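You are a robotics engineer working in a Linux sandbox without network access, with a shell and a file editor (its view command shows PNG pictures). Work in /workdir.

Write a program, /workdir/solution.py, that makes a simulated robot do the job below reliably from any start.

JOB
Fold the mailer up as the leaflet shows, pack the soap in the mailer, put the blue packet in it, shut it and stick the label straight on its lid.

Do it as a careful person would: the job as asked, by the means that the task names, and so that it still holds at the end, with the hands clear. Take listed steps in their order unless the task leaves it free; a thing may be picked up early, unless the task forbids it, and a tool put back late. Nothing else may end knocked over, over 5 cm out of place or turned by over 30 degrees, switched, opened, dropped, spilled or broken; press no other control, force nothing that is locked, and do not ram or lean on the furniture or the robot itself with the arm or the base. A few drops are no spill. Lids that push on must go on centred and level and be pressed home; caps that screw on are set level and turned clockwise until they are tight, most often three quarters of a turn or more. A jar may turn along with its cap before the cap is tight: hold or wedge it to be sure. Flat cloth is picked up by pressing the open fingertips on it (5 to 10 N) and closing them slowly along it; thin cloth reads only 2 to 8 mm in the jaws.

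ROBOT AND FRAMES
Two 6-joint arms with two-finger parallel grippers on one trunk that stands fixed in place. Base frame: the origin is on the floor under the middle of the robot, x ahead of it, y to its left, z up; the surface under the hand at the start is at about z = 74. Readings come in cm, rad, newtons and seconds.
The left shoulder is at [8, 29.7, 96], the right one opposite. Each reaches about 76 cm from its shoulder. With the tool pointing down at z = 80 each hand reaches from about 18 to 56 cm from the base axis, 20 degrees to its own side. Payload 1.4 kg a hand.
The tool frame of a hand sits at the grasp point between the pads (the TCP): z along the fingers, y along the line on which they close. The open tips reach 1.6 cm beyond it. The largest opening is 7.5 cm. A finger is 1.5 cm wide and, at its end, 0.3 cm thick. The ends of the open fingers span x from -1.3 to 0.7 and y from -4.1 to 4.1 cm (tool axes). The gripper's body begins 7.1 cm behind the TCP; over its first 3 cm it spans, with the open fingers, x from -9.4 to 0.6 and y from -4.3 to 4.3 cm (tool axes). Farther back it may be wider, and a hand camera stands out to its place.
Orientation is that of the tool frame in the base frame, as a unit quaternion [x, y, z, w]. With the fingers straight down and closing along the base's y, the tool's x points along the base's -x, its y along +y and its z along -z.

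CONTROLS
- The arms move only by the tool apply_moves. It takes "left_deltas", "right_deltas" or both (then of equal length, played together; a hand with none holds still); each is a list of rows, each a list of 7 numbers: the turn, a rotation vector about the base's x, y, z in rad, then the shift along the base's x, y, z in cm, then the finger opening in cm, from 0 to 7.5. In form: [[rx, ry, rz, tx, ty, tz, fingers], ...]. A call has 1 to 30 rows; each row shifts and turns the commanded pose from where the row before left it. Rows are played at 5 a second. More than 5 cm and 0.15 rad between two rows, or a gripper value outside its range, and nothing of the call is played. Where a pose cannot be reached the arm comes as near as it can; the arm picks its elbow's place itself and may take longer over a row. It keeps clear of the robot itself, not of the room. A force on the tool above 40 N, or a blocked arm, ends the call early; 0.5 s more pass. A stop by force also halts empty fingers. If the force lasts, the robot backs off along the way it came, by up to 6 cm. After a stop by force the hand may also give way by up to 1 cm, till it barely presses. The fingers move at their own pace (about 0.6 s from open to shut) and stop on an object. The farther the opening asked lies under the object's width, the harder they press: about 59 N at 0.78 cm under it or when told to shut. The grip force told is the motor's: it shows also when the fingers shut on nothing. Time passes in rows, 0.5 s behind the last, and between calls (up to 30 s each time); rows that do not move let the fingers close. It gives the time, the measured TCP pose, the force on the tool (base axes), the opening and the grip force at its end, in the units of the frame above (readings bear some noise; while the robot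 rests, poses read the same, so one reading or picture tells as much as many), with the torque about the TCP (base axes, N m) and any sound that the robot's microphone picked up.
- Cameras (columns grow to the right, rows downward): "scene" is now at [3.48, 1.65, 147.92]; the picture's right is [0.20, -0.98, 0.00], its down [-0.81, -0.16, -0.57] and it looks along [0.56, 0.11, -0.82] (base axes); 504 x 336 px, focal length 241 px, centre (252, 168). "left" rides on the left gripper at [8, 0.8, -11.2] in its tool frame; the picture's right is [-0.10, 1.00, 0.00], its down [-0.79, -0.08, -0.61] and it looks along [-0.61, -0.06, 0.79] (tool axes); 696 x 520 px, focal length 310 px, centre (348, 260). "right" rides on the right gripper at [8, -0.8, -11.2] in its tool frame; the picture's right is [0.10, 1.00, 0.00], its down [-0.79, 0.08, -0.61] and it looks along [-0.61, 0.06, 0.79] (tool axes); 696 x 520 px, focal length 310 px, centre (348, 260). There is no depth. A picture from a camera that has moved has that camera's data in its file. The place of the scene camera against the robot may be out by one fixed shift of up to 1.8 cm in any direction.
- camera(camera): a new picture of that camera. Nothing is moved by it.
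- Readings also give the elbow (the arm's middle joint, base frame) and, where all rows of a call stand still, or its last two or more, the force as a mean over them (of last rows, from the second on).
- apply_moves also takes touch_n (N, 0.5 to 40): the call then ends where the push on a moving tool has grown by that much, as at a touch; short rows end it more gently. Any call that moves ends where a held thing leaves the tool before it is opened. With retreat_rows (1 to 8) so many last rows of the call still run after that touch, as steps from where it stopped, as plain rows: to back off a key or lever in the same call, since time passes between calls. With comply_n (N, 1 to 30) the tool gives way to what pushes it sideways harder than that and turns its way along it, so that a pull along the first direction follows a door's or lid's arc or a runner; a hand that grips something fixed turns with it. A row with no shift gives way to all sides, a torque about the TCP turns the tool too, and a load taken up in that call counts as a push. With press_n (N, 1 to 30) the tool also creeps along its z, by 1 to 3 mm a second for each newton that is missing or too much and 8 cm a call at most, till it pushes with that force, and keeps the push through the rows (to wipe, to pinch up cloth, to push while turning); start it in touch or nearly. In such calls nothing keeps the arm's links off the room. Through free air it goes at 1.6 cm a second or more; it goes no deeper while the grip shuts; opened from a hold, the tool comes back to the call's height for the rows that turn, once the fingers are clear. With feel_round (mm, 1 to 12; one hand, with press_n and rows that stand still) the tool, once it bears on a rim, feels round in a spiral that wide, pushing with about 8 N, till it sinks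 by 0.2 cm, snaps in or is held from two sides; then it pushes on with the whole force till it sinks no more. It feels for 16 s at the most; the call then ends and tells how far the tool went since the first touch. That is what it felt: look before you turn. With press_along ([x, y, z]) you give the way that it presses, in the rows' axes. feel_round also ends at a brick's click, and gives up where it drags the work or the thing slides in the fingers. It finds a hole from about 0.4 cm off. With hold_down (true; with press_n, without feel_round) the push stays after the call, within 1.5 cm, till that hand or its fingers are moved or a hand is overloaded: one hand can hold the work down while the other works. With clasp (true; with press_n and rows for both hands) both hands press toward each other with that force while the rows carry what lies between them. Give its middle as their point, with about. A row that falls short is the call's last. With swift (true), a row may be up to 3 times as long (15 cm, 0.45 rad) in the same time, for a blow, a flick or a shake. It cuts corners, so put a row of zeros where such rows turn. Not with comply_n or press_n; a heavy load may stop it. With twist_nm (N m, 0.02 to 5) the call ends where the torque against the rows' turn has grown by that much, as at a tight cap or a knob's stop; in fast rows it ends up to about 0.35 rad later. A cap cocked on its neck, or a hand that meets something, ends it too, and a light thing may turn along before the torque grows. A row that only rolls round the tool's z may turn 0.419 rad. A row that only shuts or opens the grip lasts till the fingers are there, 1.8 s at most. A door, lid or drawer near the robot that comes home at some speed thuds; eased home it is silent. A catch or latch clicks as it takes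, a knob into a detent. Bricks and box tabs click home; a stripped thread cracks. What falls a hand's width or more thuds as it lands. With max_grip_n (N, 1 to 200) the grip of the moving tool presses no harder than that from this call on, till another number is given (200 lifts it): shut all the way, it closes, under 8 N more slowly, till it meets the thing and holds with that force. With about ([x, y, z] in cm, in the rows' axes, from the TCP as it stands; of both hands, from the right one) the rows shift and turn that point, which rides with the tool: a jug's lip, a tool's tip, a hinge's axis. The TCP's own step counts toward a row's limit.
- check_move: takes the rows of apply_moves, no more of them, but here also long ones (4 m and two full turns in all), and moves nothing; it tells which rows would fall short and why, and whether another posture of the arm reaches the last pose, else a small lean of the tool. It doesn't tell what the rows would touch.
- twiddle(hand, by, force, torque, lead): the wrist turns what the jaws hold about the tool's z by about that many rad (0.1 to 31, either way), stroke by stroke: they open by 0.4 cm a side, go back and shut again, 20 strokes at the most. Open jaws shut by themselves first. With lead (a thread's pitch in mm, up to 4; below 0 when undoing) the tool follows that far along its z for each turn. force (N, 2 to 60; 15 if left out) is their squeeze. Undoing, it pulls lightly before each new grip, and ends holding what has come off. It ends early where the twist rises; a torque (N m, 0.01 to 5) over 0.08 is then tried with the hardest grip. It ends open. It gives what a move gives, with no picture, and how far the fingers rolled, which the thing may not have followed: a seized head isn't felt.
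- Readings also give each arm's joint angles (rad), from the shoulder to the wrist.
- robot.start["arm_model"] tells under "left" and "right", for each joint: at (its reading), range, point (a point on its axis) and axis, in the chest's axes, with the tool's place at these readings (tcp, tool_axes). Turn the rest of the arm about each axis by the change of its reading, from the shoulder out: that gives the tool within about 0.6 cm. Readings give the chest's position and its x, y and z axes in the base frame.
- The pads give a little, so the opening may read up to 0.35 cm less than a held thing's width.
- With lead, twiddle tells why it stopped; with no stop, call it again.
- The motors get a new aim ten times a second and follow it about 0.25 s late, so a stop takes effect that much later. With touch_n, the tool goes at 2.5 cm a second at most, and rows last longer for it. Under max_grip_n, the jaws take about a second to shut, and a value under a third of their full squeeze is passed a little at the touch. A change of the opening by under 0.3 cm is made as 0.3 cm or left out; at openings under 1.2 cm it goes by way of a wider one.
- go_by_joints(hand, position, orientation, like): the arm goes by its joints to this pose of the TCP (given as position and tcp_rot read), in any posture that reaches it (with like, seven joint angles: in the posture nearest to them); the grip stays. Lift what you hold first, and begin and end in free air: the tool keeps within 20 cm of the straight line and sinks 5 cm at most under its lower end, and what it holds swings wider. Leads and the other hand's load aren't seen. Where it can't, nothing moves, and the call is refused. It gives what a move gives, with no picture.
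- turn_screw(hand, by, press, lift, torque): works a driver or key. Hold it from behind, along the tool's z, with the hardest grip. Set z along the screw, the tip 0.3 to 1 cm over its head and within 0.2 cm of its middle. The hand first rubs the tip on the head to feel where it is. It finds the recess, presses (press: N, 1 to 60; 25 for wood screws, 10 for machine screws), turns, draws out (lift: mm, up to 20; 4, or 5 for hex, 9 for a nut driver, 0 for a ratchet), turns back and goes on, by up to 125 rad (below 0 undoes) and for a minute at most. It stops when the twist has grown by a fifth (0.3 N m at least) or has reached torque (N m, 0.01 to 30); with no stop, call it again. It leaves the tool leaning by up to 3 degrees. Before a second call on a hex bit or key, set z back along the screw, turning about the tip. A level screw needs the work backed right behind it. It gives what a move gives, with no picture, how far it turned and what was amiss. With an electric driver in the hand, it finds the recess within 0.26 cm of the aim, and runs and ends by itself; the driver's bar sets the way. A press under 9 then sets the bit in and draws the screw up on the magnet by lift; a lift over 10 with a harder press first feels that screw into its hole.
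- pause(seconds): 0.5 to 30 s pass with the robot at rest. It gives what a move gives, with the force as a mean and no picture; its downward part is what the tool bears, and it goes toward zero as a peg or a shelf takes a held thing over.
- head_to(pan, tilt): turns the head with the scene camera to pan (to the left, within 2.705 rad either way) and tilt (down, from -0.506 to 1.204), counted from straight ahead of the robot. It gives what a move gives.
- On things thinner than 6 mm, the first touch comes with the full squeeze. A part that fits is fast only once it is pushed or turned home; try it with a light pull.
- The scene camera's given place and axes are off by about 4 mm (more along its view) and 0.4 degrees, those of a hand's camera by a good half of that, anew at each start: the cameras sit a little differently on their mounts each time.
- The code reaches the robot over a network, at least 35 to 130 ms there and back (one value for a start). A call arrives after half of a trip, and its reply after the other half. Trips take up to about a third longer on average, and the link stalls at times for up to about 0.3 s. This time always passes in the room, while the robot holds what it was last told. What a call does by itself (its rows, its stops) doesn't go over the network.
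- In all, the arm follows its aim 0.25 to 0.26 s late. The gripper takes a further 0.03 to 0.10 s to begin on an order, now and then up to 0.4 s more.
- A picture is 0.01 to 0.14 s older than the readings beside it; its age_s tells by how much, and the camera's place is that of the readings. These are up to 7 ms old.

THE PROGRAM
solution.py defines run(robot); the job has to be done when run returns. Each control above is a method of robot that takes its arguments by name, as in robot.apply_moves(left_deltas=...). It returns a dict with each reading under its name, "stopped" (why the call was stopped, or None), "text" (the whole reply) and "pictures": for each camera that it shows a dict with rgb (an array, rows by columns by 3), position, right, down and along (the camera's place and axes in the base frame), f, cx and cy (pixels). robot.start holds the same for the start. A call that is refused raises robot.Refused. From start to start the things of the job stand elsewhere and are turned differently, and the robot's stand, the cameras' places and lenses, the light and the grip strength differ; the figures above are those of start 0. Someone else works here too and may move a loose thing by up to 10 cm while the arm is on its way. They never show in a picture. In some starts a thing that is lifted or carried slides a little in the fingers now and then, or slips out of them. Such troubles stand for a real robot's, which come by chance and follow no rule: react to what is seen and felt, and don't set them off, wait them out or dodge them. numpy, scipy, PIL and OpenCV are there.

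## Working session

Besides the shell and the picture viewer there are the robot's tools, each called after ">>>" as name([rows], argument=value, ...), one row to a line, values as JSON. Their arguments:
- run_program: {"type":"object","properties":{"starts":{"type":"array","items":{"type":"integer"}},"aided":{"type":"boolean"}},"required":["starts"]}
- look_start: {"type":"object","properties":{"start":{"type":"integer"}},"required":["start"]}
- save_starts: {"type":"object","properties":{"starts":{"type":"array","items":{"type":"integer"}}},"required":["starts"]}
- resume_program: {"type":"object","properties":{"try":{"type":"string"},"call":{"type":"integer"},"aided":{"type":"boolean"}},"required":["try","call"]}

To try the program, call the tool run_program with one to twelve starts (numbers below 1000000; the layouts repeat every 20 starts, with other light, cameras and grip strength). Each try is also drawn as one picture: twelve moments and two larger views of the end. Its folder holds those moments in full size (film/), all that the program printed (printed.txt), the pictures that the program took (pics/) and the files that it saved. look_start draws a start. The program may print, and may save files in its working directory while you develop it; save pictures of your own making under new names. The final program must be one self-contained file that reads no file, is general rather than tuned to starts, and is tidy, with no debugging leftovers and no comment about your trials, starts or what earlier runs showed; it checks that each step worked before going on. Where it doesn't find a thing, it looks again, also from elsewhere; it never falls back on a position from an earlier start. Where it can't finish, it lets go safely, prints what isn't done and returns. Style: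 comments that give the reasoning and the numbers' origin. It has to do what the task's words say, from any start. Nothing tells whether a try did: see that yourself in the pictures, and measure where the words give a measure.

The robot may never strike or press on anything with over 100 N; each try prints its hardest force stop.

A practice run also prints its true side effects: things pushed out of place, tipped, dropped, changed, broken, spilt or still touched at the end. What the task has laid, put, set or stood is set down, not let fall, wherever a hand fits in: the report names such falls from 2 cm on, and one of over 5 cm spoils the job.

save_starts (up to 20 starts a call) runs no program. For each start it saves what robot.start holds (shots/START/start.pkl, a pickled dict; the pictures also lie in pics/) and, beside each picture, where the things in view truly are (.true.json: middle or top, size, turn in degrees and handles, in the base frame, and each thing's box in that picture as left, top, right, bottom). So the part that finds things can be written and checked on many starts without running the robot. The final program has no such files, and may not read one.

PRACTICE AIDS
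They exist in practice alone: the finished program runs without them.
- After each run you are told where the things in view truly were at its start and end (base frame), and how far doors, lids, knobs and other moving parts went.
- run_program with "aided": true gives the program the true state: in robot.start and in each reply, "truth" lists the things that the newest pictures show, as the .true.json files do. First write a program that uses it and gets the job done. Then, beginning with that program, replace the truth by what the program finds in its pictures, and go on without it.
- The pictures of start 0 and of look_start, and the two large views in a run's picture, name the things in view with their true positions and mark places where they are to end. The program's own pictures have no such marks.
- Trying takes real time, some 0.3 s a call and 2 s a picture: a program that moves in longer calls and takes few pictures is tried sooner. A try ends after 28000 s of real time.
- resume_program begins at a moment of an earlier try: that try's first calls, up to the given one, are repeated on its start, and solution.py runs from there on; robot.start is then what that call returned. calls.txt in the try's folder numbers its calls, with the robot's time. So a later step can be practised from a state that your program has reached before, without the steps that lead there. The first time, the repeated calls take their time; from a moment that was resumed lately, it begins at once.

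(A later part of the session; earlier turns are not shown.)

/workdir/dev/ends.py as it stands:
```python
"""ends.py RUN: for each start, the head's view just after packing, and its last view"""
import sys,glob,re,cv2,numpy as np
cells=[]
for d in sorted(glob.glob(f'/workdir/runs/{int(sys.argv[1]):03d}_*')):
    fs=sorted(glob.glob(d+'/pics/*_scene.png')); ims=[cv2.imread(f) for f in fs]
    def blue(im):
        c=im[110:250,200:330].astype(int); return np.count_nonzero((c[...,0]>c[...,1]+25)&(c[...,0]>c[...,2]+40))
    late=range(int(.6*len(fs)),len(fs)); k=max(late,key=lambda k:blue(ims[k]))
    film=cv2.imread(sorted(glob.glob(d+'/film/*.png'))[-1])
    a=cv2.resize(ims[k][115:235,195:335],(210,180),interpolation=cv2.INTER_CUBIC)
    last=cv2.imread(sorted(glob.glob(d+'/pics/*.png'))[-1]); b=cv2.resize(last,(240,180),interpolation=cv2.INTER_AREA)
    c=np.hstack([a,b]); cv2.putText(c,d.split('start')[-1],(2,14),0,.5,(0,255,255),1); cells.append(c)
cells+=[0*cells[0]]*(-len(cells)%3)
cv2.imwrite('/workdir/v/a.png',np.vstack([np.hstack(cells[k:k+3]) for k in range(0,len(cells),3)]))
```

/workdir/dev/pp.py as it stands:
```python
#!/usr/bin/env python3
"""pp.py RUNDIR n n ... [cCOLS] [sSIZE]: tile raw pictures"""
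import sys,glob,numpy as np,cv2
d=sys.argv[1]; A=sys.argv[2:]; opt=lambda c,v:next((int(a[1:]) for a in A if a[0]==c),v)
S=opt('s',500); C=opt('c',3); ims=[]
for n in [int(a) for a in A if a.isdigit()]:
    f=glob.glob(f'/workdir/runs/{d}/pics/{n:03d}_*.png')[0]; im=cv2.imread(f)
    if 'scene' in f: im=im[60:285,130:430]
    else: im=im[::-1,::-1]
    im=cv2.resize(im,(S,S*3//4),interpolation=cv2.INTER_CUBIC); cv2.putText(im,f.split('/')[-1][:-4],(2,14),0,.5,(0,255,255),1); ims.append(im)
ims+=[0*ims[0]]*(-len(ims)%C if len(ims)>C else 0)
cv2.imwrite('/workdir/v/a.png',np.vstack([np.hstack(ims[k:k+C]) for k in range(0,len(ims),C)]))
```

View /workdir/v/a.png

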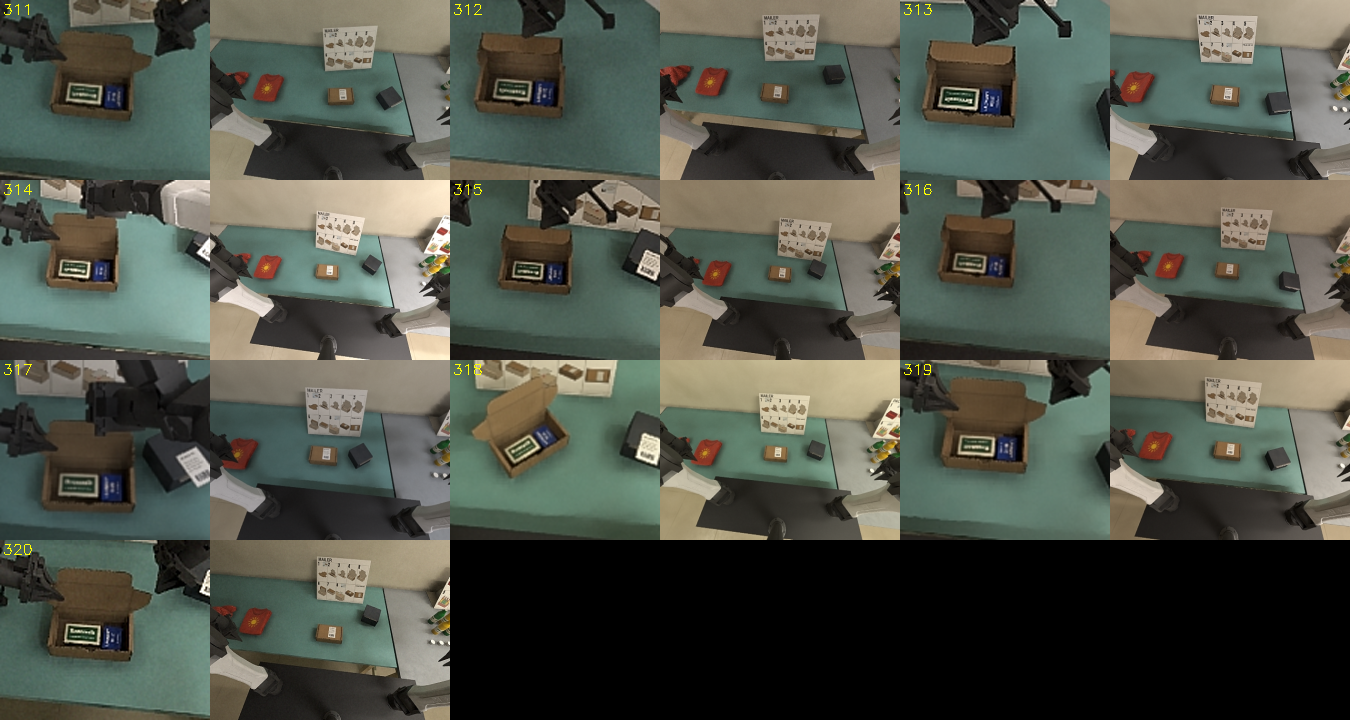

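>>> run_program(starts=[321,322,323,324,325,326,327,328,329,330])

```text
start 321: the program ran to its end; ended at 1078 s after 639 calls; force stops 0; side effects: none; picture: runs/124_start321/film.png
truly, at the start (base frame, cm): mailer middle [39.9, 10.6, 74.1], turned 81.0 degrees; soap middle [35.4, 48.7, 74.9], turned 86.0 degrees; mailer inside top [39.5, 10.7, 74.3], turned 81.0 degrees; blue packet middle [31.9, 33.8, 74.8], turned 36.0 degrees; label middle [34.0, -24.0, 81.5], turned -110.0 degrees; mailer right lid wing middle [26.1, 23.0, 74.1], turned to 0.0 degrees (shut 90.0, open 0.0); mailer right back ear middle [34.1, 22.9, 74.1], turned to 0.0 degrees (shut 90.0, open 0.0); mailer left back ear middle [30.5, 0.7, 74.1], turned to 0.0 degrees (shut 90.0, open 0.0); mailer left lid wing middle [23.0, 3.1, 74.1], turned to 0.0 degrees (shut 90.0, open 0.0); mailer right wall top middle [42.2, 25.4, 74.1], turned to -0.0 degrees (shut 90.0, open 0.0); mailer right inner wall middle [42.7, 28.3, 74.1], turned to 0.0 degrees (shut 90.0, open 0.0); mailer right outer wall middle [41.7, 22.5, 74.1], turned to -0.0 degrees (shut 90.0, open 0.0); mailer left wall top middle [37.5, -4.2, 74.1], turned to -0.0 degrees (shut 90.0, open 0.0); mailer lid middle [24.6, 13.0, 74.1], turned to -0.0 degrees (shut 90.0, open 0.0); mailer left inner wall middle [37.1, -7.1, 74.1], turned to -0.0 degrees (shut 90.0, open 0.0); mailer left outer wall middle [38.0, -1.2, 74.1], turned to -0.0 degrees (shut 90.0, open 0.0)
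truly, at the end (base frame, cm): label middle [41.3, 3.7, 79.4], turned -91.0 degrees; bottle cap middle [33.7, -65.5, 75.1], turned 90.0 degrees; folded red t-shirt middle [36.9, 70.5, 77.1], turned -89.0 degrees; folded red t-shirt middle [37.2, 70.9, 75.0], turned -91.0 degrees; refill bottle middle [42.7, -71.5, 80.9], turned 4.0 degrees; label feeder middle [38.3, -25.5, 77.7], turned -110.0 degrees; refill bottle middle [42.7, -80.0, 80.9], turned -90.0 degrees; refill bottle middle [51.2, -71.5, 80.9], turned 51.0 degrees; refill bottle middle [51.2, -80.0, 80.9], turned -43.0 degrees; mailer left wall top middle [41.4, 14.6, 79.5], turned to 80.4 degrees (shut 90.0, open 0.0); mailer left outer wall middle [41.4, 15.0, 76.8], turned to 89.5 degrees (shut 90.0, open 0.0)
truly, parts that move: mailer right lid wing turns from 90 (shut) to 0 (open) degrees: 0 at the start, 0 to 143.7 on the way, 88.8 at the end; mailer right back ear turns from 90 (shut) to 0 (open) degrees: 0 at the start, -8.5 to 137.8 on the way, 89.4 at the end; mailer left back ear turns from 90 (shut) to 0 (open) degrees: 0 at the start, -1.1 to 137.1 on the way, 89.5 at the end; mailer left lid wing turns from 90 (shut) to 0 (open) degrees: 0 at the start, 0 to 140.7 on the way, 88.8 at the end; mailer right wall top turns from 90 (shut) to 0 (open) degrees: -0 at the start, -0.3 to 96.1 on the way, 80.3 at the end; mailer right inner wall turns from 90 (shut) to 0 (open) degrees: 0 at the start, -0.1 to 110.1 on the way, 98.8 at the end; mailer right outer wall turns from 90 (shut) to 0 (open) degrees: -0 at the start, -0 to 90.5 on the way, 89.5 at the end; mailer left wall top turns from 90 (shut) to 0 (open) degrees: -0 at the start, -0 to 99.5 on the way, 80.4 at the end
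Trouble in packing the soap: the soap slipped out of the fingers.
The label lies 0.2 cm from its place, turned by 0.5 degrees.
The mailer is folded, packed, shut and labelled.

start 322: the program ran to its end; ended at 961 s after 562 calls; force stops 0; side effects: none; picture: runs/124_start322/film.png
truly, at the start (base frame, cm): mailer middle [33.8, 5.0, 74.1], turned -72.0 degrees; soap middle [31.0, 49.6, 74.9], turned 72.0 degrees; mailer inside top [34.2, 5.1, 74.3], turned -72.0 degrees; blue packet middle [49.9, 28.8, 74.8], turned -59.0 degrees; label middle [52.2, -25.3, 81.5], turned -88.0 degrees; mailer left inner wall middle [28.3, 22.0, 74.1], turned to -0.0 degrees (shut 90.0, open 0.0); mailer right front ear middle [30.0, -8.0, 74.1], turned to -0.0 degrees (shut 90.0, open 0.0); mailer left wall top middle [29.2, 19.3, 74.1], turned to -0.0 degrees (shut 90.0, open 0.0); mailer front wall middle [26.4, 2.6, 74.1], turned to 0.0 degrees (shut 90.0, open 0.0); mailer left outer wall middle [30.1, 16.4, 74.1], turned to -0.0 degrees (shut 90.0, open 0.0); mailer left back ear middle [37.6, 18.0, 74.1], turned to 0.0 degrees (shut 90.0, open 0.0); mailer right outer wall middle [37.5, -6.4, 74.1], turned to -0.0 degrees (shut 90.0, open 0.0); mailer right wall top middle [38.5, -9.2, 74.1], turned to -0.0 degrees (shut 90.0, open 0.0); mailer left front ear middle [23.1, 13.3, 74.1], turned to -0.0 degrees (shut 90.0, open 0.0); mailer right inner wall middle [39.4, -12.0, 74.1], turned to 0.0 degrees (shut 90.0, open 0.0); mailer left lid wing middle [45.4, 19.4, 74.1], turned to 0.0 degrees (shut 90.0, open 0.0)
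truly, at the end (base frame, cm): label middle [38.7, 4.7, 79.4], turned -91.0 degrees; bottle cap middle [38.7, -65.5, 75.1], turned 90.0 degrees; folded red t-shirt middle [41.9, 70.5, 77.1], turned -89.0 degrees; folded red t-shirt middle [42.2, 70.9, 75.0], turned -91.0 degrees; refill bottle middle [47.7, -71.5, 80.9], turned 4.0 degrees; refill bottle middle [47.7, -80.0, 80.9], turned -90.0 degrees; refill bottle middle [56.2, -71.5, 80.9], turned 51.0 degrees; mailer left wall top middle [38.7, 15.3, 79.5], turned to 80.1 degrees (shut 90.0, open 0.0); mailer left outer wall middle [38.7, 15.6, 76.8], turned to 89.6 degrees (shut 90.0, open 0.0)
truly, parts that move: mailer left inner wall turns from 90 (shut) to 0 (open) degrees: -0 at the start, -0 to 110.3 on the way, 99 at the end; mailer right front ear turns from 90 (shut) to 0 (open) degrees: -0 at the start, -12.2 to 142.6 on the way, 89.4 at the end; mailer left wall top turns from 90 (shut) to 0 (open) degrees: -0 at the start, -0 to 98.9 on the way, 80.1 at the end; mailer front wall turns from 90 (shut) to 0 (open) degrees: 0 at the start, 0 to 142.2 on the way, 89.3 at the end; mailer left outer wall turns from 90 (shut) to 0 (open) degrees: -0 at the start, -0 to 90.5 on the way, 89.6 at the end; mailer left back ear turns from 90 (shut) to 0 (open) degrees: 0 at the start, -1.1 to 133.7 on the way, 89.5 at the end; mailer right outer wall turns from 90 (shut) to 0 (open) degrees: -0 at the start, -0.1 to 90.5 on the way, 89.5 at the end; mailer right wall top turns from 90 (shut) to 0 (open) degrees: -0 at the start, -0.5 to 99 on the way, 80.6 at the end
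The label lies 0.3 cm from its place, turned by 1.0 degrees.
The mailer is folded, packed, shut and labelled.

start 323: the program ran to its end; ended at 957 s after 578 calls; force stops 0; side effects: none; picture: runs/124_start323/film.png
truly, at the start (base frame, cm): mailer middle [37.1, 0.1, 74.1], turned -84.0 degrees; soap middle [57.1, 25.4, 74.9], turned -99.0 degrees; mailer inside top [37.5, 0.2, 74.3], turned -84.0 degrees; blue packet middle [35.8, 36.8, 74.8], turned -66.0 degrees; label middle [54.3, -26.1, 81.5], turned -86.0 degrees; mailer right front ear middle [30.7, -11.9, 74.1], turned to -0.0 degrees (shut 90.0, open 0.0); mailer left inner wall middle [35.2, 17.9, 74.1], turned to -0.0 degrees (shut 90.0, open 0.0); mailer left wall top middle [35.5, 15.0, 74.1], turned to -0.0 degrees (shut 90.0, open 0.0); mailer right outer wall middle [38.4, -11.8, 74.1], turned to -0.0 degrees (shut 90.0, open 0.0); mailer front wall middle [29.3, -0.7, 74.1], turned to 0.0 degrees (shut 90.0, open 0.0); mailer right wall top middle [38.7, -14.8, 74.1], turned to -0.0 degrees (shut 90.0, open 0.0); mailer left outer wall middle [35.8, 12.1, 74.1], turned to -0.0 degrees (shut 90.0, open 0.0); mailer right inner wall middle [39.0, -17.7, 74.1], turned to 0.0 degrees (shut 90.0, open 0.0); mailer left front ear middle [28.2, 10.5, 74.1], turned to -0.0 degrees (shut 90.0, open 0.0); mailer left back ear middle [43.5, 12.1, 74.1], turned to 0.0 degrees (shut 90.0, open 0.0); mailer right back ear middle [45.9, -10.2, 74.1], turned to 0.0 degrees (shut 90.0, open 0.0)
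truly, at the end (base frame, cm): label middle [39.5, 3.9, 79.4], turned -91.0 degrees; folded red t-shirt middle [41.9, 55.5, 77.1], turned -89.0 degrees; folded red t-shirt middle [42.2, 56.0, 75.0], turned -91.0 degrees; mailer left wall top middle [39.5, 15.0, 79.5], turned to 80.1 degrees (shut 90.0, open 0.0); mailer left outer wall middle [39.5, 15.3, 76.8], turned to 89.6 degrees (shut 90.0, open 0.0)
truly, parts that move: mailer right front ear turns from 90 (shut) to 0 (open) degrees: -0 at the start, -12.8 to 146.5 on the way, 89.4 at the end; mailer left inner wall turns from 90 (shut) to 0 (open) degrees: -0 at the start, -0 to 106.5 on the way, 99 at the end; mailer left wall top turns from 90 (shut) to 0 (open) degrees: -0 at the start, -0 to 99.4 on the way, 80.1 at the end; mailer right outer wall turns from 90 (shut) to 0 (open) degrees: -0 at the start, -0 to 90.5 on the way, 89.5 at the end; mailer front wall turns from 90 (shut) to 0 (open) degrees: 0 at the start, 0 to 142.5 on the way, 89.3 at the end; mailer right wall top turns from 90 (shut) to 0 (open) degrees: -0 at the start, -0.4 to 98.6 on the way, 83.3 at the end; mailer left outer wall turns from 90 (shut) to 0 (open) degrees: -0 at the start, -0 to 90.5 on the way, 89.6 at the end; mailer right inner wall turns from 90 (shut) to 0 (open) degrees: 0 at the start, 0 to 104.2 on the way, 95.9 at the end
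The label lies 0.4 cm from its place, turned by 1.0 degrees.
The mailer is folded, packed, shut and labelled.

start 324: the program ran to its end; ended at 937 s after 553 calls; force stops 0; side effects: none; picture: runs/124_start324/film.png
truly, at the start (base frame, cm): mailer middle [41.8, 13.7, 74.1], turned -76.0 degrees; soap middle [52.6, 47.2, 74.9], turned 104.0 degrees; mailer inside top [42.2, 13.8, 74.3], turned -76.0 degrees; blue packet middle [52.7, 35.8, 74.8], turned -166.0 degrees; label middle [41.9, -21.0, 81.5], turned -69.0 degrees; mailer left inner wall middle [37.6, 31.1, 74.1], turned to -0.0 degrees (shut 90.0, open 0.0); mailer left wall top middle [38.3, 28.3, 74.1], turned to -0.0 degrees (shut 90.0, open 0.0); mailer left outer wall middle [39.0, 25.4, 74.1], turned to -0.0 degrees (shut 90.0, open 0.0); mailer left front ear middle [31.7, 22.9, 74.1], turned to -0.0 degrees (shut 90.0, open 0.0); mailer right front ear middle [37.0, 1.0, 74.1], turned to -0.0 degrees (shut 90.0, open 0.0); mailer left back ear middle [46.6, 26.5, 74.1], turned to 0.0 degrees (shut 90.0, open 0.0); mailer front wall middle [34.2, 11.9, 74.1], turned to 0.0 degrees (shut 90.0, open 0.0); mailer right outer wall middle [44.6, 2.1, 74.1], turned to -0.0 degrees (shut 90.0, open 0.0); mailer right wall top middle [45.3, -0.8, 74.1], turned to -0.0 degrees (shut 90.0, open 0.0); mailer right inner wall middle [46.0, -3.6, 74.1], turned to 0.0 degrees (shut 90.0, open 0.0); mailer left lid wing middle [54.5, 27.2, 74.1], turned to 0.0 degrees (shut 90.0, open 0.0)
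truly, at the end (base frame, cm): label middle [40.0, 3.3, 79.4], turned -92.0 degrees; bottle cap middle [43.7, -65.5, 75.1], turned 90.0 degrees; folded red t-shirt middle [46.9, 70.5, 77.1], turned -89.0 degrees; folded red t-shirt middle [47.2, 71.0, 75.0], turned -91.0 degrees; refill bottle middle [52.7, -71.5, 80.9], turned 4.0 degrees; mailer left wall top middle [40.0, 14.2, 79.5], turned to 82.2 degrees (shut 90.0, open 0.0)
truly, parts that move: mailer left inner wall turns from 90 (shut) to 0 (open) degrees: -0 at the start, -0 to 109.6 on the way, 97 at the end; mailer left wall top turns from 90 (shut) to 0 (open) degrees: -0 at the start, -0 to 99.4 on the way, 82.2 at the end; mailer left outer wall turns from 90 (shut) to 0 (open) degrees: -0 at the start, -0 to 90.5 on the way, 89.5 at the end; mailer left front ear turns from 90 (shut) to 0 (open) degrees: -0 at the start, -13.1 to 143.6 on the way, 89.4 at the end; mailer right front ear turns from 90 (shut) to 0 (open) degrees: -0 at the start, -13.1 to 146.3 on the way, 89.4 at the end; mailer left back ear turns from 90 (shut) to 0 (open) degrees: 0 at the start, -1.1 to 137.3 on the way, 89.4 at the end; mailer front wall turns from 90 (shut) to 0 (open) degrees: 0 at the start, 0 to 142.7 on the way, 89.3 at the end; mailer right outer wall turns from 90 (shut) to 0 (open) degrees: -0 at the start, -0 to 90.5 on the way, 89.5 at the end
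The label lies 0.1 cm from its place, turned by 0.5 degrees.
The mailer is folded, packed, shut and labelled.

start 325: the program ran to its end; ended at 1016 s after 604 calls; force stops 0; side effects: none; picture: runs/124_start325/film.png
truly, at the start (base frame, cm): mailer middle [51.5, 0.7, 74.1], turned 112.0 degrees; soap middle [45.6, 39.4, 74.9], turned -132.0 degrees; mailer inside top [51.2, 0.5, 74.3], turned 112.0 degrees; blue packet middle [36.3, 23.8, 74.8], turned -73.0 degrees; label middle [49.3, -33.8, 81.5], turned -103.0 degrees; mailer right inner wall middle [44.8, 17.3, 74.1], turned to 0.0 degrees (shut 90.0, open 0.0); mailer tuck flap middle [30.5, -7.8, 74.1], turned to -0.0 degrees (shut 90.0, open 0.0); mailer right wall top middle [45.9, 14.6, 74.1], turned to -0.0 degrees (shut 90.0, open 0.0); mailer right back ear middle [40.2, 8.2, 74.1], turned to 0.0 degrees (shut 90.0, open 0.0); mailer lid middle [37.2, -5.1, 74.1], turned to -0.0 degrees (shut 90.0, open 0.0); mailer left lid wing middle [40.9, -14.5, 74.1], turned to 0.0 degrees (shut 90.0, open 0.0); mailer right outer wall middle [47.0, 11.8, 74.1], turned to -0.0 degrees (shut 90.0, open 0.0); mailer right lid wing middle [33.4, 4.2, 74.1], turned to 0.0 degrees (shut 90.0, open 0.0); mailer back wall middle [44.3, -2.2, 74.1], turned to -0.0 degrees (shut 90.0, open 0.0); mailer left back ear middle [48.6, -12.6, 74.1], turned to 0.0 degrees (shut 90.0, open 0.0); mailer right front ear middle [54.4, 14.0, 74.1], turned to -0.0 degrees (shut 90.0, open 0.0)
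truly, at the end (base frame, cm): label middle [40.7, 3.8, 79.4], turned -91.0 degrees; folded red t-shirt middle [46.9, 60.5, 77.1], turned -89.0 degrees; folded red t-shirt middle [47.2, 60.9, 75.0], turned -91.0 degrees; bottle cap middle [43.7, -75.5, 75.1], turned 90.0 degrees; label feeder middle [53.8, -34.8, 77.7], turned -103.0 degrees; mailer left wall top middle [40.9, 14.6, 79.5], turned to 80.5 degrees (shut 90.0, open 0.0); mailer left outer wall middle [40.9, 14.9, 76.8], turned to 89.5 degrees (shut 90.0, open 0.0)
truly, parts that move: mailer right inner wall turns from 90 (shut) to 0 (open) degrees: 0 at the start, 0 to 107 on the way, 96.9 at the end; mailer tuck flap turns from 90 (shut) to 0 (open) degrees: -0 at the start, -0.4 to 143.4 on the way, 88 at the end; mailer right wall top turns from 90 (shut) to 0 (open) degrees: -0 at the start, -0.4 to 97.6 on the way, 82.2 at the end; mailer right back ear turns from 90 (shut) to 0 (open) degrees: 0 at the start, -8.4 to 141.2 on the way, 89.5 at the end; mailer lid turns from 90 (shut) to 0 (open) degrees: -0 at the start, -3.5 to 91.5 on the way, 91.5 at the end; mailer left lid wing turns from 90 (shut) to 0 (open) degrees: 0 at the start, 0 to 143.7 on the way, 88.8 at the end; mailer right outer wall turns from 90 (shut) to 0 (open) degrees: -0 at the start, -0 to 90.5 on the way, 89.5 at the end; mailer right lid wing turns from 90 (shut) to 0 (open) degrees: 0 at the start, -0.1 to 146.8 on the way, 88.8 at the end
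The label lies 0.2 cm from its place, turned by 0.5 degrees.
The mailer is folded, packed, shut and labelled.

start 326: the program ran to its end; ended at 1044 s after 623 calls; force stops 0; side effects: none; picture: runs/124_start326/film.png
truly, at the start (base frame, cm): mailer middle [41.2, -10.7, 74.1], turned 129.0 degrees; soap middle [40.1, 23.2, 74.9], turned -146.0 degrees; mailer inside top [40.9, -11.0, 74.3], turned 129.0 degrees; blue packet middle [48.3, 36.2, 74.8], turned -116.0 degrees; label middle [56.8, -36.5, 81.5], turned -129.0 degrees; mailer back wall middle [35.1, -15.7, 74.1], turned to -0.0 degrees (shut 90.0, open 0.0); mailer right inner wall middle [29.9, 3.1, 74.1], turned to 0.0 degrees (shut 90.0, open 0.0); mailer right back ear middle [28.2, -6.9, 74.1], turned to 0.0 degrees (shut 90.0, open 0.0); mailer right wall top middle [31.7, 0.9, 74.1], turned to -0.0 degrees (shut 90.0, open 0.0); mailer lid middle [29.2, -20.5, 74.1], turned to -0.0 degrees (shut 90.0, open 0.0); mailer right lid wing middle [22.8, -12.7, 74.1], turned to 0.0 degrees (shut 90.0, open 0.0); mailer right front ear middle [40.0, 2.8, 74.1], turned to -0.0 degrees (shut 90.0, open 0.0); mailer right outer wall middle [33.6, -1.4, 74.1], turned to -0.0 degrees (shut 90.0, open 0.0); mailer tuck flap middle [23.6, -25.1, 74.1], turned to -0.0 degrees (shut 90.0, open 0.0); mailer left back ear middle [42.3, -24.3, 74.1], turned to 0.0 degrees (shut 90.0, open 0.0); mailer left lid wing middle [35.6, -28.4, 74.1], turned to 0.0 degrees (shut 90.0, open 0.0)
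truly, at the end (base frame, cm): label middle [39.7, 3.5, 79.4], turned -89.0 degrees; folded red t-shirt middle [41.9, 55.5, 77.1], turned -89.0 degrees; folded red t-shirt middle [42.2, 55.9, 75.0], turned -91.0 degrees; bottle cap middle [38.7, -80.5, 75.1], turned 90.0 degrees; mailer left wall top middle [39.5, 14.4, 79.5], turned to 80.6 degrees (shut 90.0, open 0.0); label feeder middle [60.3, -39.3, 77.7], turned -128.0 degrees
truly, parts that move: mailer back wall turns from 90 (shut) to 0 (open) degrees: -0 at the start, -0 to 91.5 on the way, 91.2 at the end; mailer right inner wall turns from 90 (shut) to 0 (open) degrees: 0 at the start, 0 to 110 on the way, 97.4 at the end; mailer right back ear turns from 90 (shut) to 0 (open) degrees: 0 at the start, -7.9 to 136.6 on the way, 89.5 at the end; mailer right wall top turns from 90 (shut) to 0 (open) degrees: -0 at the start, -0.4 to 98.2 on the way, 81.7 at the end; mailer lid turns from 90 (shut) to 0 (open) degrees: -0 at the start, -3.9 to 91.5 on the way, 91.4 at the end; mailer right lid wing turns from 90 (shut) to 0 (open) degrees: 0 at the start, 0 to 148.2 on the way, 88.8 at the end; mailer right front ear turns from 90 (shut) to 0 (open) degrees: -0 at the start, -11.7 to 139.9 on the way, 89.4 at the end; mailer right outer wall turns from 90 (shut) to 0 (open) degrees: -0 at the start, -0 to 90.5 on the way, 89.5 at the end
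Trouble in packing the blue packet: the packet slipped out of the fingers.
The label lies 0.1 cm from its place, turned by 0.5 degrees.
The mailer is folded, packed, shut and labelled.

start 327: the program ran to its end; ended at 945 s after 567 calls; force stops 0; side effects: none; picture: runs/124_start327/film.png
truly, at the start (base frame, cm): mailer middle [39.9, -0.3, 74.2], turned -70.0 degrees; soap middle [32.6, 39.2, 74.9], turned -1.0 degrees; mailer inside top [40.3, -0.2, 74.3], turned -70.0 degrees; blue packet middle [68.9, 31.7, 74.8], turned -19.0 degrees; label middle [52.2, -21.8, 81.5], turned -82.0 degrees; mailer left inner wall middle [33.9, 16.5, 74.2], turned to 0.0 degrees (shut 90.0, open 0.0); mailer left wall top middle [34.9, 13.8, 74.2], turned to -0.0 degrees (shut 90.0, open 0.0); mailer left outer wall middle [35.9, 11.0, 74.2], turned to 0.0 degrees (shut 90.0, open 0.0); mailer left back ear middle [43.4, 12.8, 74.2], turned to 0.0 degrees (shut 90.0, open 0.0); mailer left front ear middle [28.9, 7.7, 74.2], turned to 0.0 degrees (shut 90.0, open 0.0); mailer left lid wing middle [51.1, 14.4, 74.2], turned to 0.0 degrees (shut 90.0, open 0.0); mailer back wall middle [47.3, 2.3, 74.1], turned to 0.0 degrees (shut 90.0, open 0.0); mailer front wall middle [32.6, -2.9, 74.2], turned to 0.0 degrees (shut 90.0, open 0.0); mailer lid middle [54.5, 4.9, 74.2], turned to 0.0 degrees (shut 90.0, open 0.0); mailer right front ear middle [36.5, -13.5, 74.2], turned to -0.0 degrees (shut 90.0, open 0.0); mailer right inner wall middle [45.9, -17.2, 74.2], turned to -0.0 degrees (shut 90.0, open 0.0)
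truly, at the end (base frame, cm): label middle [41.0, 3.9, 79.4], turned -91.0 degrees; folded red t-shirt middle [46.9, 65.5, 77.1], turned -89.0 degrees; folded red t-shirt middle [47.2, 65.9, 75.0], turned -91.0 degrees; bottle cap middle [43.7, -70.5, 75.1], turned 90.0 degrees; refill bottle middle [52.7, -76.5, 80.9], turned 4.0 degrees; mailer left wall top middle [41.0, 14.9, 79.5], turned to 81.1 degrees (shut 90.0, open 0.0); mailer left outer wall middle [41.0, 15.2, 76.8], turned to 89.5 degrees (shut 90.0, open 0.0)
truly, parts that move: mailer left inner wall turns from 90 (shut) to 0 (open) degrees: 0 at the start, 0 to 110 on the way, 98.1 at the end; mailer left wall top turns from 90 (shut) to 0 (open) degrees: -0 at the start, -0 to 99.1 on the way, 81.1 at the end; mailer left outer wall turns from 90 (shut) to 0 (open) degrees: 0 at the start, 0 to 90.5 on the way, 89.5 at the end; mailer left back ear turns from 90 (shut) to 0 (open) degrees: 0 at the start, -1.2 to 135.9 on the way, 89.5 at the end; mailer left front ear turns from 90 (shut) to 0 (open) degrees: 0 at the start, -12.4 to 144 on the way, 89.4 at the end; mailer left lid wing turns from 90 (shut) to 0 (open) degrees: 0 at the start, 0 to 141.5 on the way, 88.8 at the end; mailer back wall turns from 90 (shut) to 0 (open) degrees: 0 at the start, 0 to 91.4 on the way, 91.2 at the end; mailer front wall turns from 90 (shut) to 0 (open) degrees: 0 at the start, 0 to 142.3 on the way, 89.3 at the end
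The label lies 0.3 cm from its place, turned by 0.5 degrees.
The mailer is folded, packed, shut and labelled.

start 328: the program ran to its end; ended at 1123 s after 621 calls; force stops 0; side effects: none; picture: runs/124_start328/film.png
truly, at the start (base frame, cm): mailer middle [33.2, -1.6, 74.1], turned 135.0 degrees; soap middle [35.6, 38.7, 74.9], turned -123.0 degrees; mailer inside top [32.9, -1.9, 74.3], turned 135.0 degrees; blue packet middle [47.4, 26.3, 74.8], turned -37.0 degrees; label middle [39.8, -30.1, 81.5], turned -97.0 degrees; mailer back wall middle [27.6, -7.1, 74.1], turned to -0.0 degrees (shut 90.0, open 0.0); mailer lid middle [22.2, -12.5, 74.1], turned to -0.0 degrees (shut 90.0, open 0.0); mailer right back ear middle [19.9, 1.0, 74.1], turned to 0.0 degrees (shut 90.0, open 0.0); mailer right lid wing middle [15.0, -5.3, 74.1], turned to 0.0 degrees (shut 90.0, open 0.0); mailer right outer wall middle [24.8, 6.9, 74.1], turned to -0.0 degrees (shut 90.0, open 0.0); mailer left back ear middle [35.6, -15.0, 74.1], turned to 0.0 degrees (shut 90.0, open 0.0); mailer left lid wing middle [29.3, -19.7, 74.1], turned to 0.0 degrees (shut 90.0, open 0.0); mailer front wall middle [38.7, 3.9, 74.1], turned to 0.0 degrees (shut 90.0, open 0.0); mailer right wall top middle [22.7, 9.1, 74.1], turned to -0.0 degrees (shut 90.0, open 0.0); mailer left outer wall middle [41.6, -10.2, 74.1], turned to -0.0 degrees (shut 90.0, open 0.0); mailer right front ear middle [30.8, 11.8, 74.1], turned to -0.0 degrees (shut 90.0, open 0.0)
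truly, at the end (base frame, cm): label middle [40.9, 3.7, 79.4], turned -91.0 degrees; folded red t-shirt middle [36.9, 60.5, 77.1], turned -89.0 degrees; folded red t-shirt middle [37.2, 61.0, 75.0], turned -91.0 degrees; label feeder middle [44.3, -30.7, 77.7], turned -97.0 degrees; refill bottle middle [42.7, -81.5, 80.9], turned 4.0 degrees; mailer left wall top middle [41.0, 14.7, 79.5], turned to 80.5 degrees (shut 90.0, open 0.0); refill bottle middle [51.2, -81.5, 80.9], turned 51.0 degrees
truly, parts that move: mailer back wall turns from 90 (shut) to 0 (open) degrees: -0 at the start, -0 to 91.4 on the way, 91.2 at the end; mailer lid turns from 90 (shut) to 0 (open) degrees: -0 at the start, -3.7 to 91.4 on the way, 91.3 at the end; mailer right back ear turns from 90 (shut) to 0 (open) degrees: 0 at the start, -8.3 to 142.2 on the way, 89.5 at the end; mailer right lid wing turns from 90 (shut) to 0 (open) degrees: 0 at the start, -0.3 to 146.1 on the way, 88.8 at the end; mailer right outer wall turns from 90 (shut) to 0 (open) degrees: -0 at the start, -0 to 90.5 on the way, 89.5 at the end; mailer left back ear turns from 90 (shut) to 0 (open) degrees: 0 at the start, -1.1 to 140 on the way, 89.5 at the end; mailer left lid wing turns from 90 (shut) to 0 (open) degrees: 0 at the start, 0 to 141.6 on the way, 88.8 at the end; mailer front wall turns from 90 (shut) to 0 (open) degrees: 0 at the start, 0 to 142.1 on the way, 89.3 at the end
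The label lies 0.3 cm from its place, turned by 0.0 degrees.
The mailer is folded, packed, shut and labelled.

start 329: the program ran to its end; ended at 1069 s after 609 calls; force stops 0; side effects: none; picture: runs/124_start329/film.png
truly, at the start (base frame, cm): mailer middle [33.5, -1.5, 74.1], turned -135.0 degrees; soap middle [43.5, 25.7, 74.9], turned -119.0 degrees; mailer inside top [33.8, -1.7, 74.3], turned -135.0 degrees; blue packet middle [27.2, 27.4, 74.8], turned -166.0 degrees; label middle [45.2, -34.3, 81.5], turned -74.0 degrees; mailer left front ear middle [36.1, 11.9, 74.1], turned to -0.0 degrees (shut 90.0, open 0.0); mailer right back ear middle [31.0, -14.8, 74.1], turned to 0.0 degrees (shut 90.0, open 0.0); mailer right outer wall middle [25.0, -9.9, 74.1], turned to -0.0 degrees (shut 90.0, open 0.0); mailer right wall top middle [22.9, -12.0, 74.1], turned to -0.0 degrees (shut 90.0, open 0.0); mailer back wall middle [39.0, -7.0, 74.1], turned to -0.0 degrees (shut 90.0, open 0.0); mailer right lid wing middle [37.3, -19.6, 74.1], turned to 0.0 degrees (shut 90.0, open 0.0); mailer right inner wall middle [20.8, -14.1, 74.1], turned to 0.0 degrees (shut 90.0, open 0.0); mailer left wall top middle [44.2, 9.1, 74.1], turned to -0.0 degrees (shut 90.0, open 0.0); mailer left inner wall middle [46.2, 11.1, 74.1], turned to -0.0 degrees (shut 90.0, open 0.0); mailer left outer wall middle [42.0, 7.0, 74.1], turned to -0.0 degrees (shut 90.0, open 0.0); mailer lid middle [44.4, -12.4, 74.1], turned to -0.0 degrees (shut 90.0, open 0.0)
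truly, at the end (base frame, cm): label middle [41.0, 3.5, 79.4], turned -91.0 degrees; folded red t-shirt middle [36.9, 60.5, 77.1], turned -89.0 degrees; folded red t-shirt middle [37.2, 61.0, 75.0], turned -91.0 degrees; bottle cap middle [33.7, -75.5, 75.1], turned 90.0 degrees; label feeder middle [49.6, -33.0, 77.7], turned -74.0 degrees; refill bottle middle [42.7, -81.5, 80.9], turned 4.0 degrees; refill bottle middle [51.2, -81.5, 80.9], turned 51.0 degrees; mailer left wall top middle [41.2, 14.7, 79.5], turned to 80.8 degrees (shut 90.0, open 0.0)
truly, parts that move: mailer left front ear turns from 90 (shut) to 0 (open) degrees: -0 at the start, -10.7 to 144.2 on the way, 89.4 at the end; mailer right back ear turns from 90 (shut) to 0 (open) degrees: 0 at the start, -8.5 to 138.6 on the way, 89.5 at the end; mailer right outer wall turns from 90 (shut) to 0 (open) degrees: -0 at the start, -0 to 90.5 on the way, 89.5 at the end; mailer right wall top turns from 90 (shut) to 0 (open) degrees: -0 at the start, -0.3 to 97.5 on the way, 80.8 at the end; mailer back wall turns from 90 (shut) to 0 (open) degrees: -0 at the start, -0 to 91.4 on the way, 91.2 at the end; mailer right lid wing turns from 90 (shut) to 0 (open) degrees: 0 at the start, 0 to 143.4 on the way, 88.8 at the end; mailer right inner wall turns from 90 (shut) to 0 (open) degrees: 0 at the start, -0.1 to 110.6 on the way, 98.3 at the end; mailer left wall top turns from 90 (shut) to 0 (open) degrees: -0 at the start, -0 to 99.3 on the way, 80.8 at the end
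The label lies 0.3 cm from its place, turned by 0.0 degrees.
The mailer is folded, packed, shut and labelled.

start 330: the program ran to its end; ended at 1011 s after 596 calls; force stops 0; side effects: none; picture: runs/124_start330/film.png
truly, at the start (base frame, cm): mailer middle [27.3, -8.6, 74.1], turned -91.0 degrees; soap middle [46.9, 10.6, 74.9], turned 84.0 degrees; mailer inside top [27.7, -8.6, 74.3], turned -91.0 degrees; blue packet middle [37.5, 18.0, 74.8], turned -68.0 degrees; label middle [44.8, -46.1, 81.5], turned -84.0 degrees; mailer left outer wall middle [27.5, 3.4, 74.1], turned to -0.0 degrees (shut 90.0, open 0.0); mailer left wall top middle [27.6, 6.4, 74.1], turned to -0.0 degrees (shut 90.0, open 0.0); mailer left inner wall middle [27.7, 9.3, 74.1], turned to 0.0 degrees (shut 90.0, open 0.0); mailer left front ear middle [19.9, 2.8, 74.1], turned to -0.0 degrees (shut 90.0, open 0.0); mailer left back ear middle [35.2, 2.5, 74.1], turned to 0.0 degrees (shut 90.0, open 0.0); mailer right inner wall middle [26.9, -26.4, 74.1], turned to 0.0 degrees (shut 90.0, open 0.0); mailer right back ear middle [34.7, -19.9, 74.1], turned to 0.0 degrees (shut 90.0, open 0.0); mailer right wall top middle [26.9, -23.5, 74.1], turned to 0.0 degrees (shut 90.0, open 0.0); mailer right outer wall middle [27.0, -20.5, 74.1], turned to -0.0 degrees (shut 90.0, open 0.0); mailer right lid wing middle [42.6, -19.0, 74.1], turned to 0.0 degrees (shut 90.0, open 0.0); mailer front wall middle [19.5, -8.4, 74.1], turned to -0.0 degrees (shut 90.0, open 0.0)
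truly, at the end (base frame, cm): label middle [38.9, 4.0, 79.4], turned -89.0 degrees; folded red t-shirt middle [41.9, 50.5, 77.1], turned -89.0 degrees; folded red t-shirt middle [42.2, 50.9, 75.0], turned -91.0 degrees; label feeder middle [49.3, -45.6, 77.7], turned -84.0 degrees; mailer left wall top middle [38.6, 15.1, 79.5], turned to 80.9 degrees (shut 90.0, open 0.0); mailer left outer wall middle [38.6, 15.4, 76.8], turned to 89.5 degrees (shut 90.0, open 0.0); mailer left inner wall middle [38.6, 14.7, 77.0], turned to 98.2 degrees (shut 90.0, open 0.0)
truly, parts that move: mailer left outer wall turns from 90 (shut) to 0 (open) degrees: -0 at the start, -0 to 90.5 on the way, 89.5 at the end; mailer left wall top turns from 90 (shut) to 0 (open) degrees: -0 at the start, -0 to 99.4 on the way, 80.9 at the end; mailer left inner wall turns from 90 (shut) to 0 (open) degrees: 0 at the start, 0 to 109.8 on the way, 98.2 at the end; mailer left front ear turns from 90 (shut) to 0 (open) degrees: -0 at the start, -13 to 144.3 on the way, 89.4 at the end; mailer left back ear turns from 90 (shut) to 0 (open) degrees: 0 at the start, -1.1 to 138.9 on the way, 89.5 at the end; mailer right inner wall turns from 90 (shut) to 0 (open) degrees: 0 at the start, 0 to 109.5 on the way, 98 at the end; mailer right back ear turns from 90 (shut) to 0 (open) degrees: 0 at the start, -6.9 to 141.7 on the way, 89.5 at the end; mailer right wall top turns from 90 (shut) to 0 (open) degrees: 0 at the start, -0.3 to 98.6 on the way, 81.2 at the end
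The label lies 0.2 cm from its place, turned by 0.5 degrees.
The mailer is folded, packed, shut and labelled.
```

```bash
cd /workdir && python3 dev/ends.py 124; md5sum solution.py
```

```text
00909d362c6adccaf3b5911aa78444ba  solution.py
```

View /workdir/v/a.png

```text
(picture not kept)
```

```bash
cd /workdir && cat dev/ends.py; N=$(ls runs/124_start327/pics | grep scene.png | cut -c1-3 | tail -34 | head -27 | awk 'NR%3==1' | tr '\n' ' '); echo $N; python3 dev/pp.py 124_start327 $(for n in $N; do echo $((10#$n)); done) c3 s420; md5sum solution.py dev/solution_123.py
```

```text
"""ends.py RUN: for each start, the head's view just after packing, and its last view"""
import sys,glob,re,cv2,numpy as np
cells=[]
for d in sorted(glob.glob(f'/workdir/runs/{int(sys.argv[1]):03d}_*')):
    fs=sorted(glob.glob(d+'/pics/*_scene.png')); ims=[cv2.imread(f) for f in fs]
    def blue(im):
        c=im[110:250,200:330].astype(int); return np.count_nonzero((c[...,0]>c[...,1]+25)&(c[...,0]>c[...,2]+40))
    late=range(int(.6*len(fs)),len(fs)); k=max(late,key=lambda k:blue(ims[k]))
    film=cv2.imread(sorted(glob.glob(d+'/film/*.png'))[-1])
    a=cv2.resize(ims[k][115:235,195:335],(210,180),interpolation=cv2.INTER_CUBIC)
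    last=cv2.imread(sorted(glob.glob(d+'/pics/*.png'))[-1]); b=cv2.resize(last,(240,180),interpolation=cv2.INTER_AREA)
    c=np.hstack([a,b]); cv2.putText(c,d.split('start')[-1],(2,14),0,.5,(0,255,255),1); cells.append(c)
cells+=[0*cells[0]]*(-len(cells)%3)
cv2.imwrite('/workdir/v/a.png',np.vstack([np.hstack(cells[k:k+3]) for k in range(0,len(cells),3)]))
315 341 383 397 424 455 484 500 522
00909d362c6adccaf3b5911aa78444ba  solution.py
00909d362c6adccaf3b5911aa78444ba  dev/solution_123.py
```

View /workdir/v/a.png

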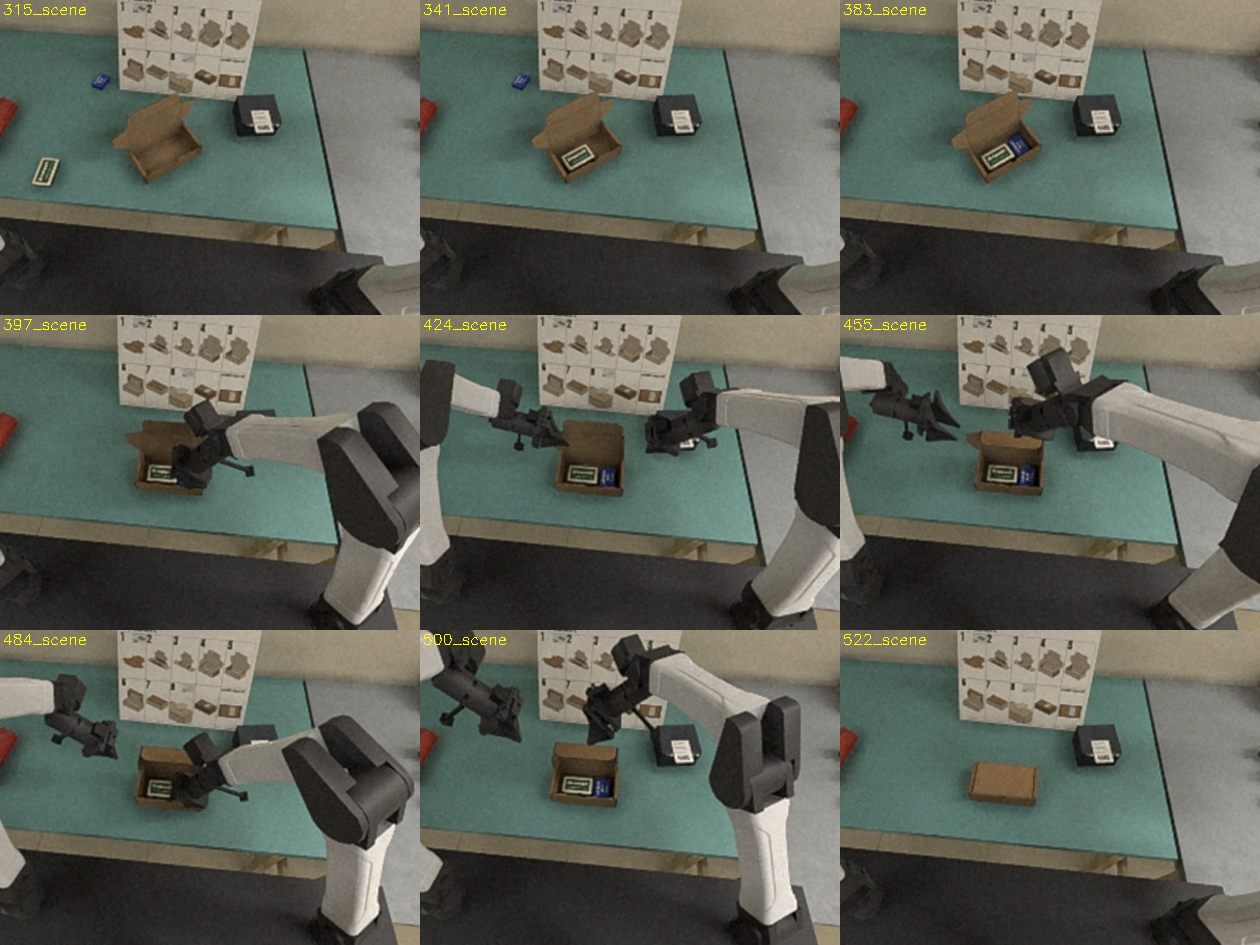

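```bash
cd /workdir && md5sum solution.py runs/124_start330/solution.py runs/123_start311/solution.py && grep -nE "^(import|from) " solution.py; grep -nEi "open\(|pickle|truth|debug|imread|imwrite|np\.load|np\.save|layout|trial|earlier run|start [0-9]|TODO" solution.py; sed -n 1,22p solution.py; grep -h Trouble runs/12[34]_*/printed.txt | sort | uniq -c
```

```text
00909d362c6adccaf3b5911aa78444ba  solution.py
00909d362c6adccaf3b5911aa78444ba  runs/124_start330/solution.py
00909d362c6adccaf3b5911aa78444ba  runs/123_start311/solution.py
8:import re
9:from functools import cached_property
10:from itertools import product
12:import cv2
13:import numpy as np
14:from scipy.ndimage import map_coordinates
15:from scipy.optimize import least_squares
16:from scipy.sparse.csgraph import dijkstra
17:from scipy.spatial.distance import cdist
18:from scipy.spatial.transform import Rotation
123:    """Kinematics of one arm, and the difference between its readings and the truth.
"""Fold a mailer from its flat blank, pack the soap and the blue packet in it, shut it and label it.

The order is the leaflet's: front and back wall, ears, double side walls, the lid's wings and tuck
flap, lid, label. The flat blank first serves as a target to calibrate arms and cameras. From then
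on a model of its panels is fitted to pictures before and after each step, so the hands work on the
mailer as it truly lies, and a step that has not worked is noticed and done again (see STEPS).
"""
import re
from functools import cached_property
from itertools import product

import cv2
import numpy as np
from scipy.ndimage import map_coordinates
from scipy.optimize import least_squares
from scipy.sparse.csgraph import dijkstra
from scipy.spatial.distance import cdist
from scipy.spatial.transform import Rotation

TABLE = 74.0            # height of the table top; the calibration absorbs what it is off by
UP = np.array([0.0, 0.0, 1.0])

      1 Trouble in folding the front wall: a place is out of the right hand's reach.
      2 Trouble in packing the blue packet: the packet slipped out of the fingers.
      2 Trouble in packing the soap: the soap slipped out of the fingers.
```

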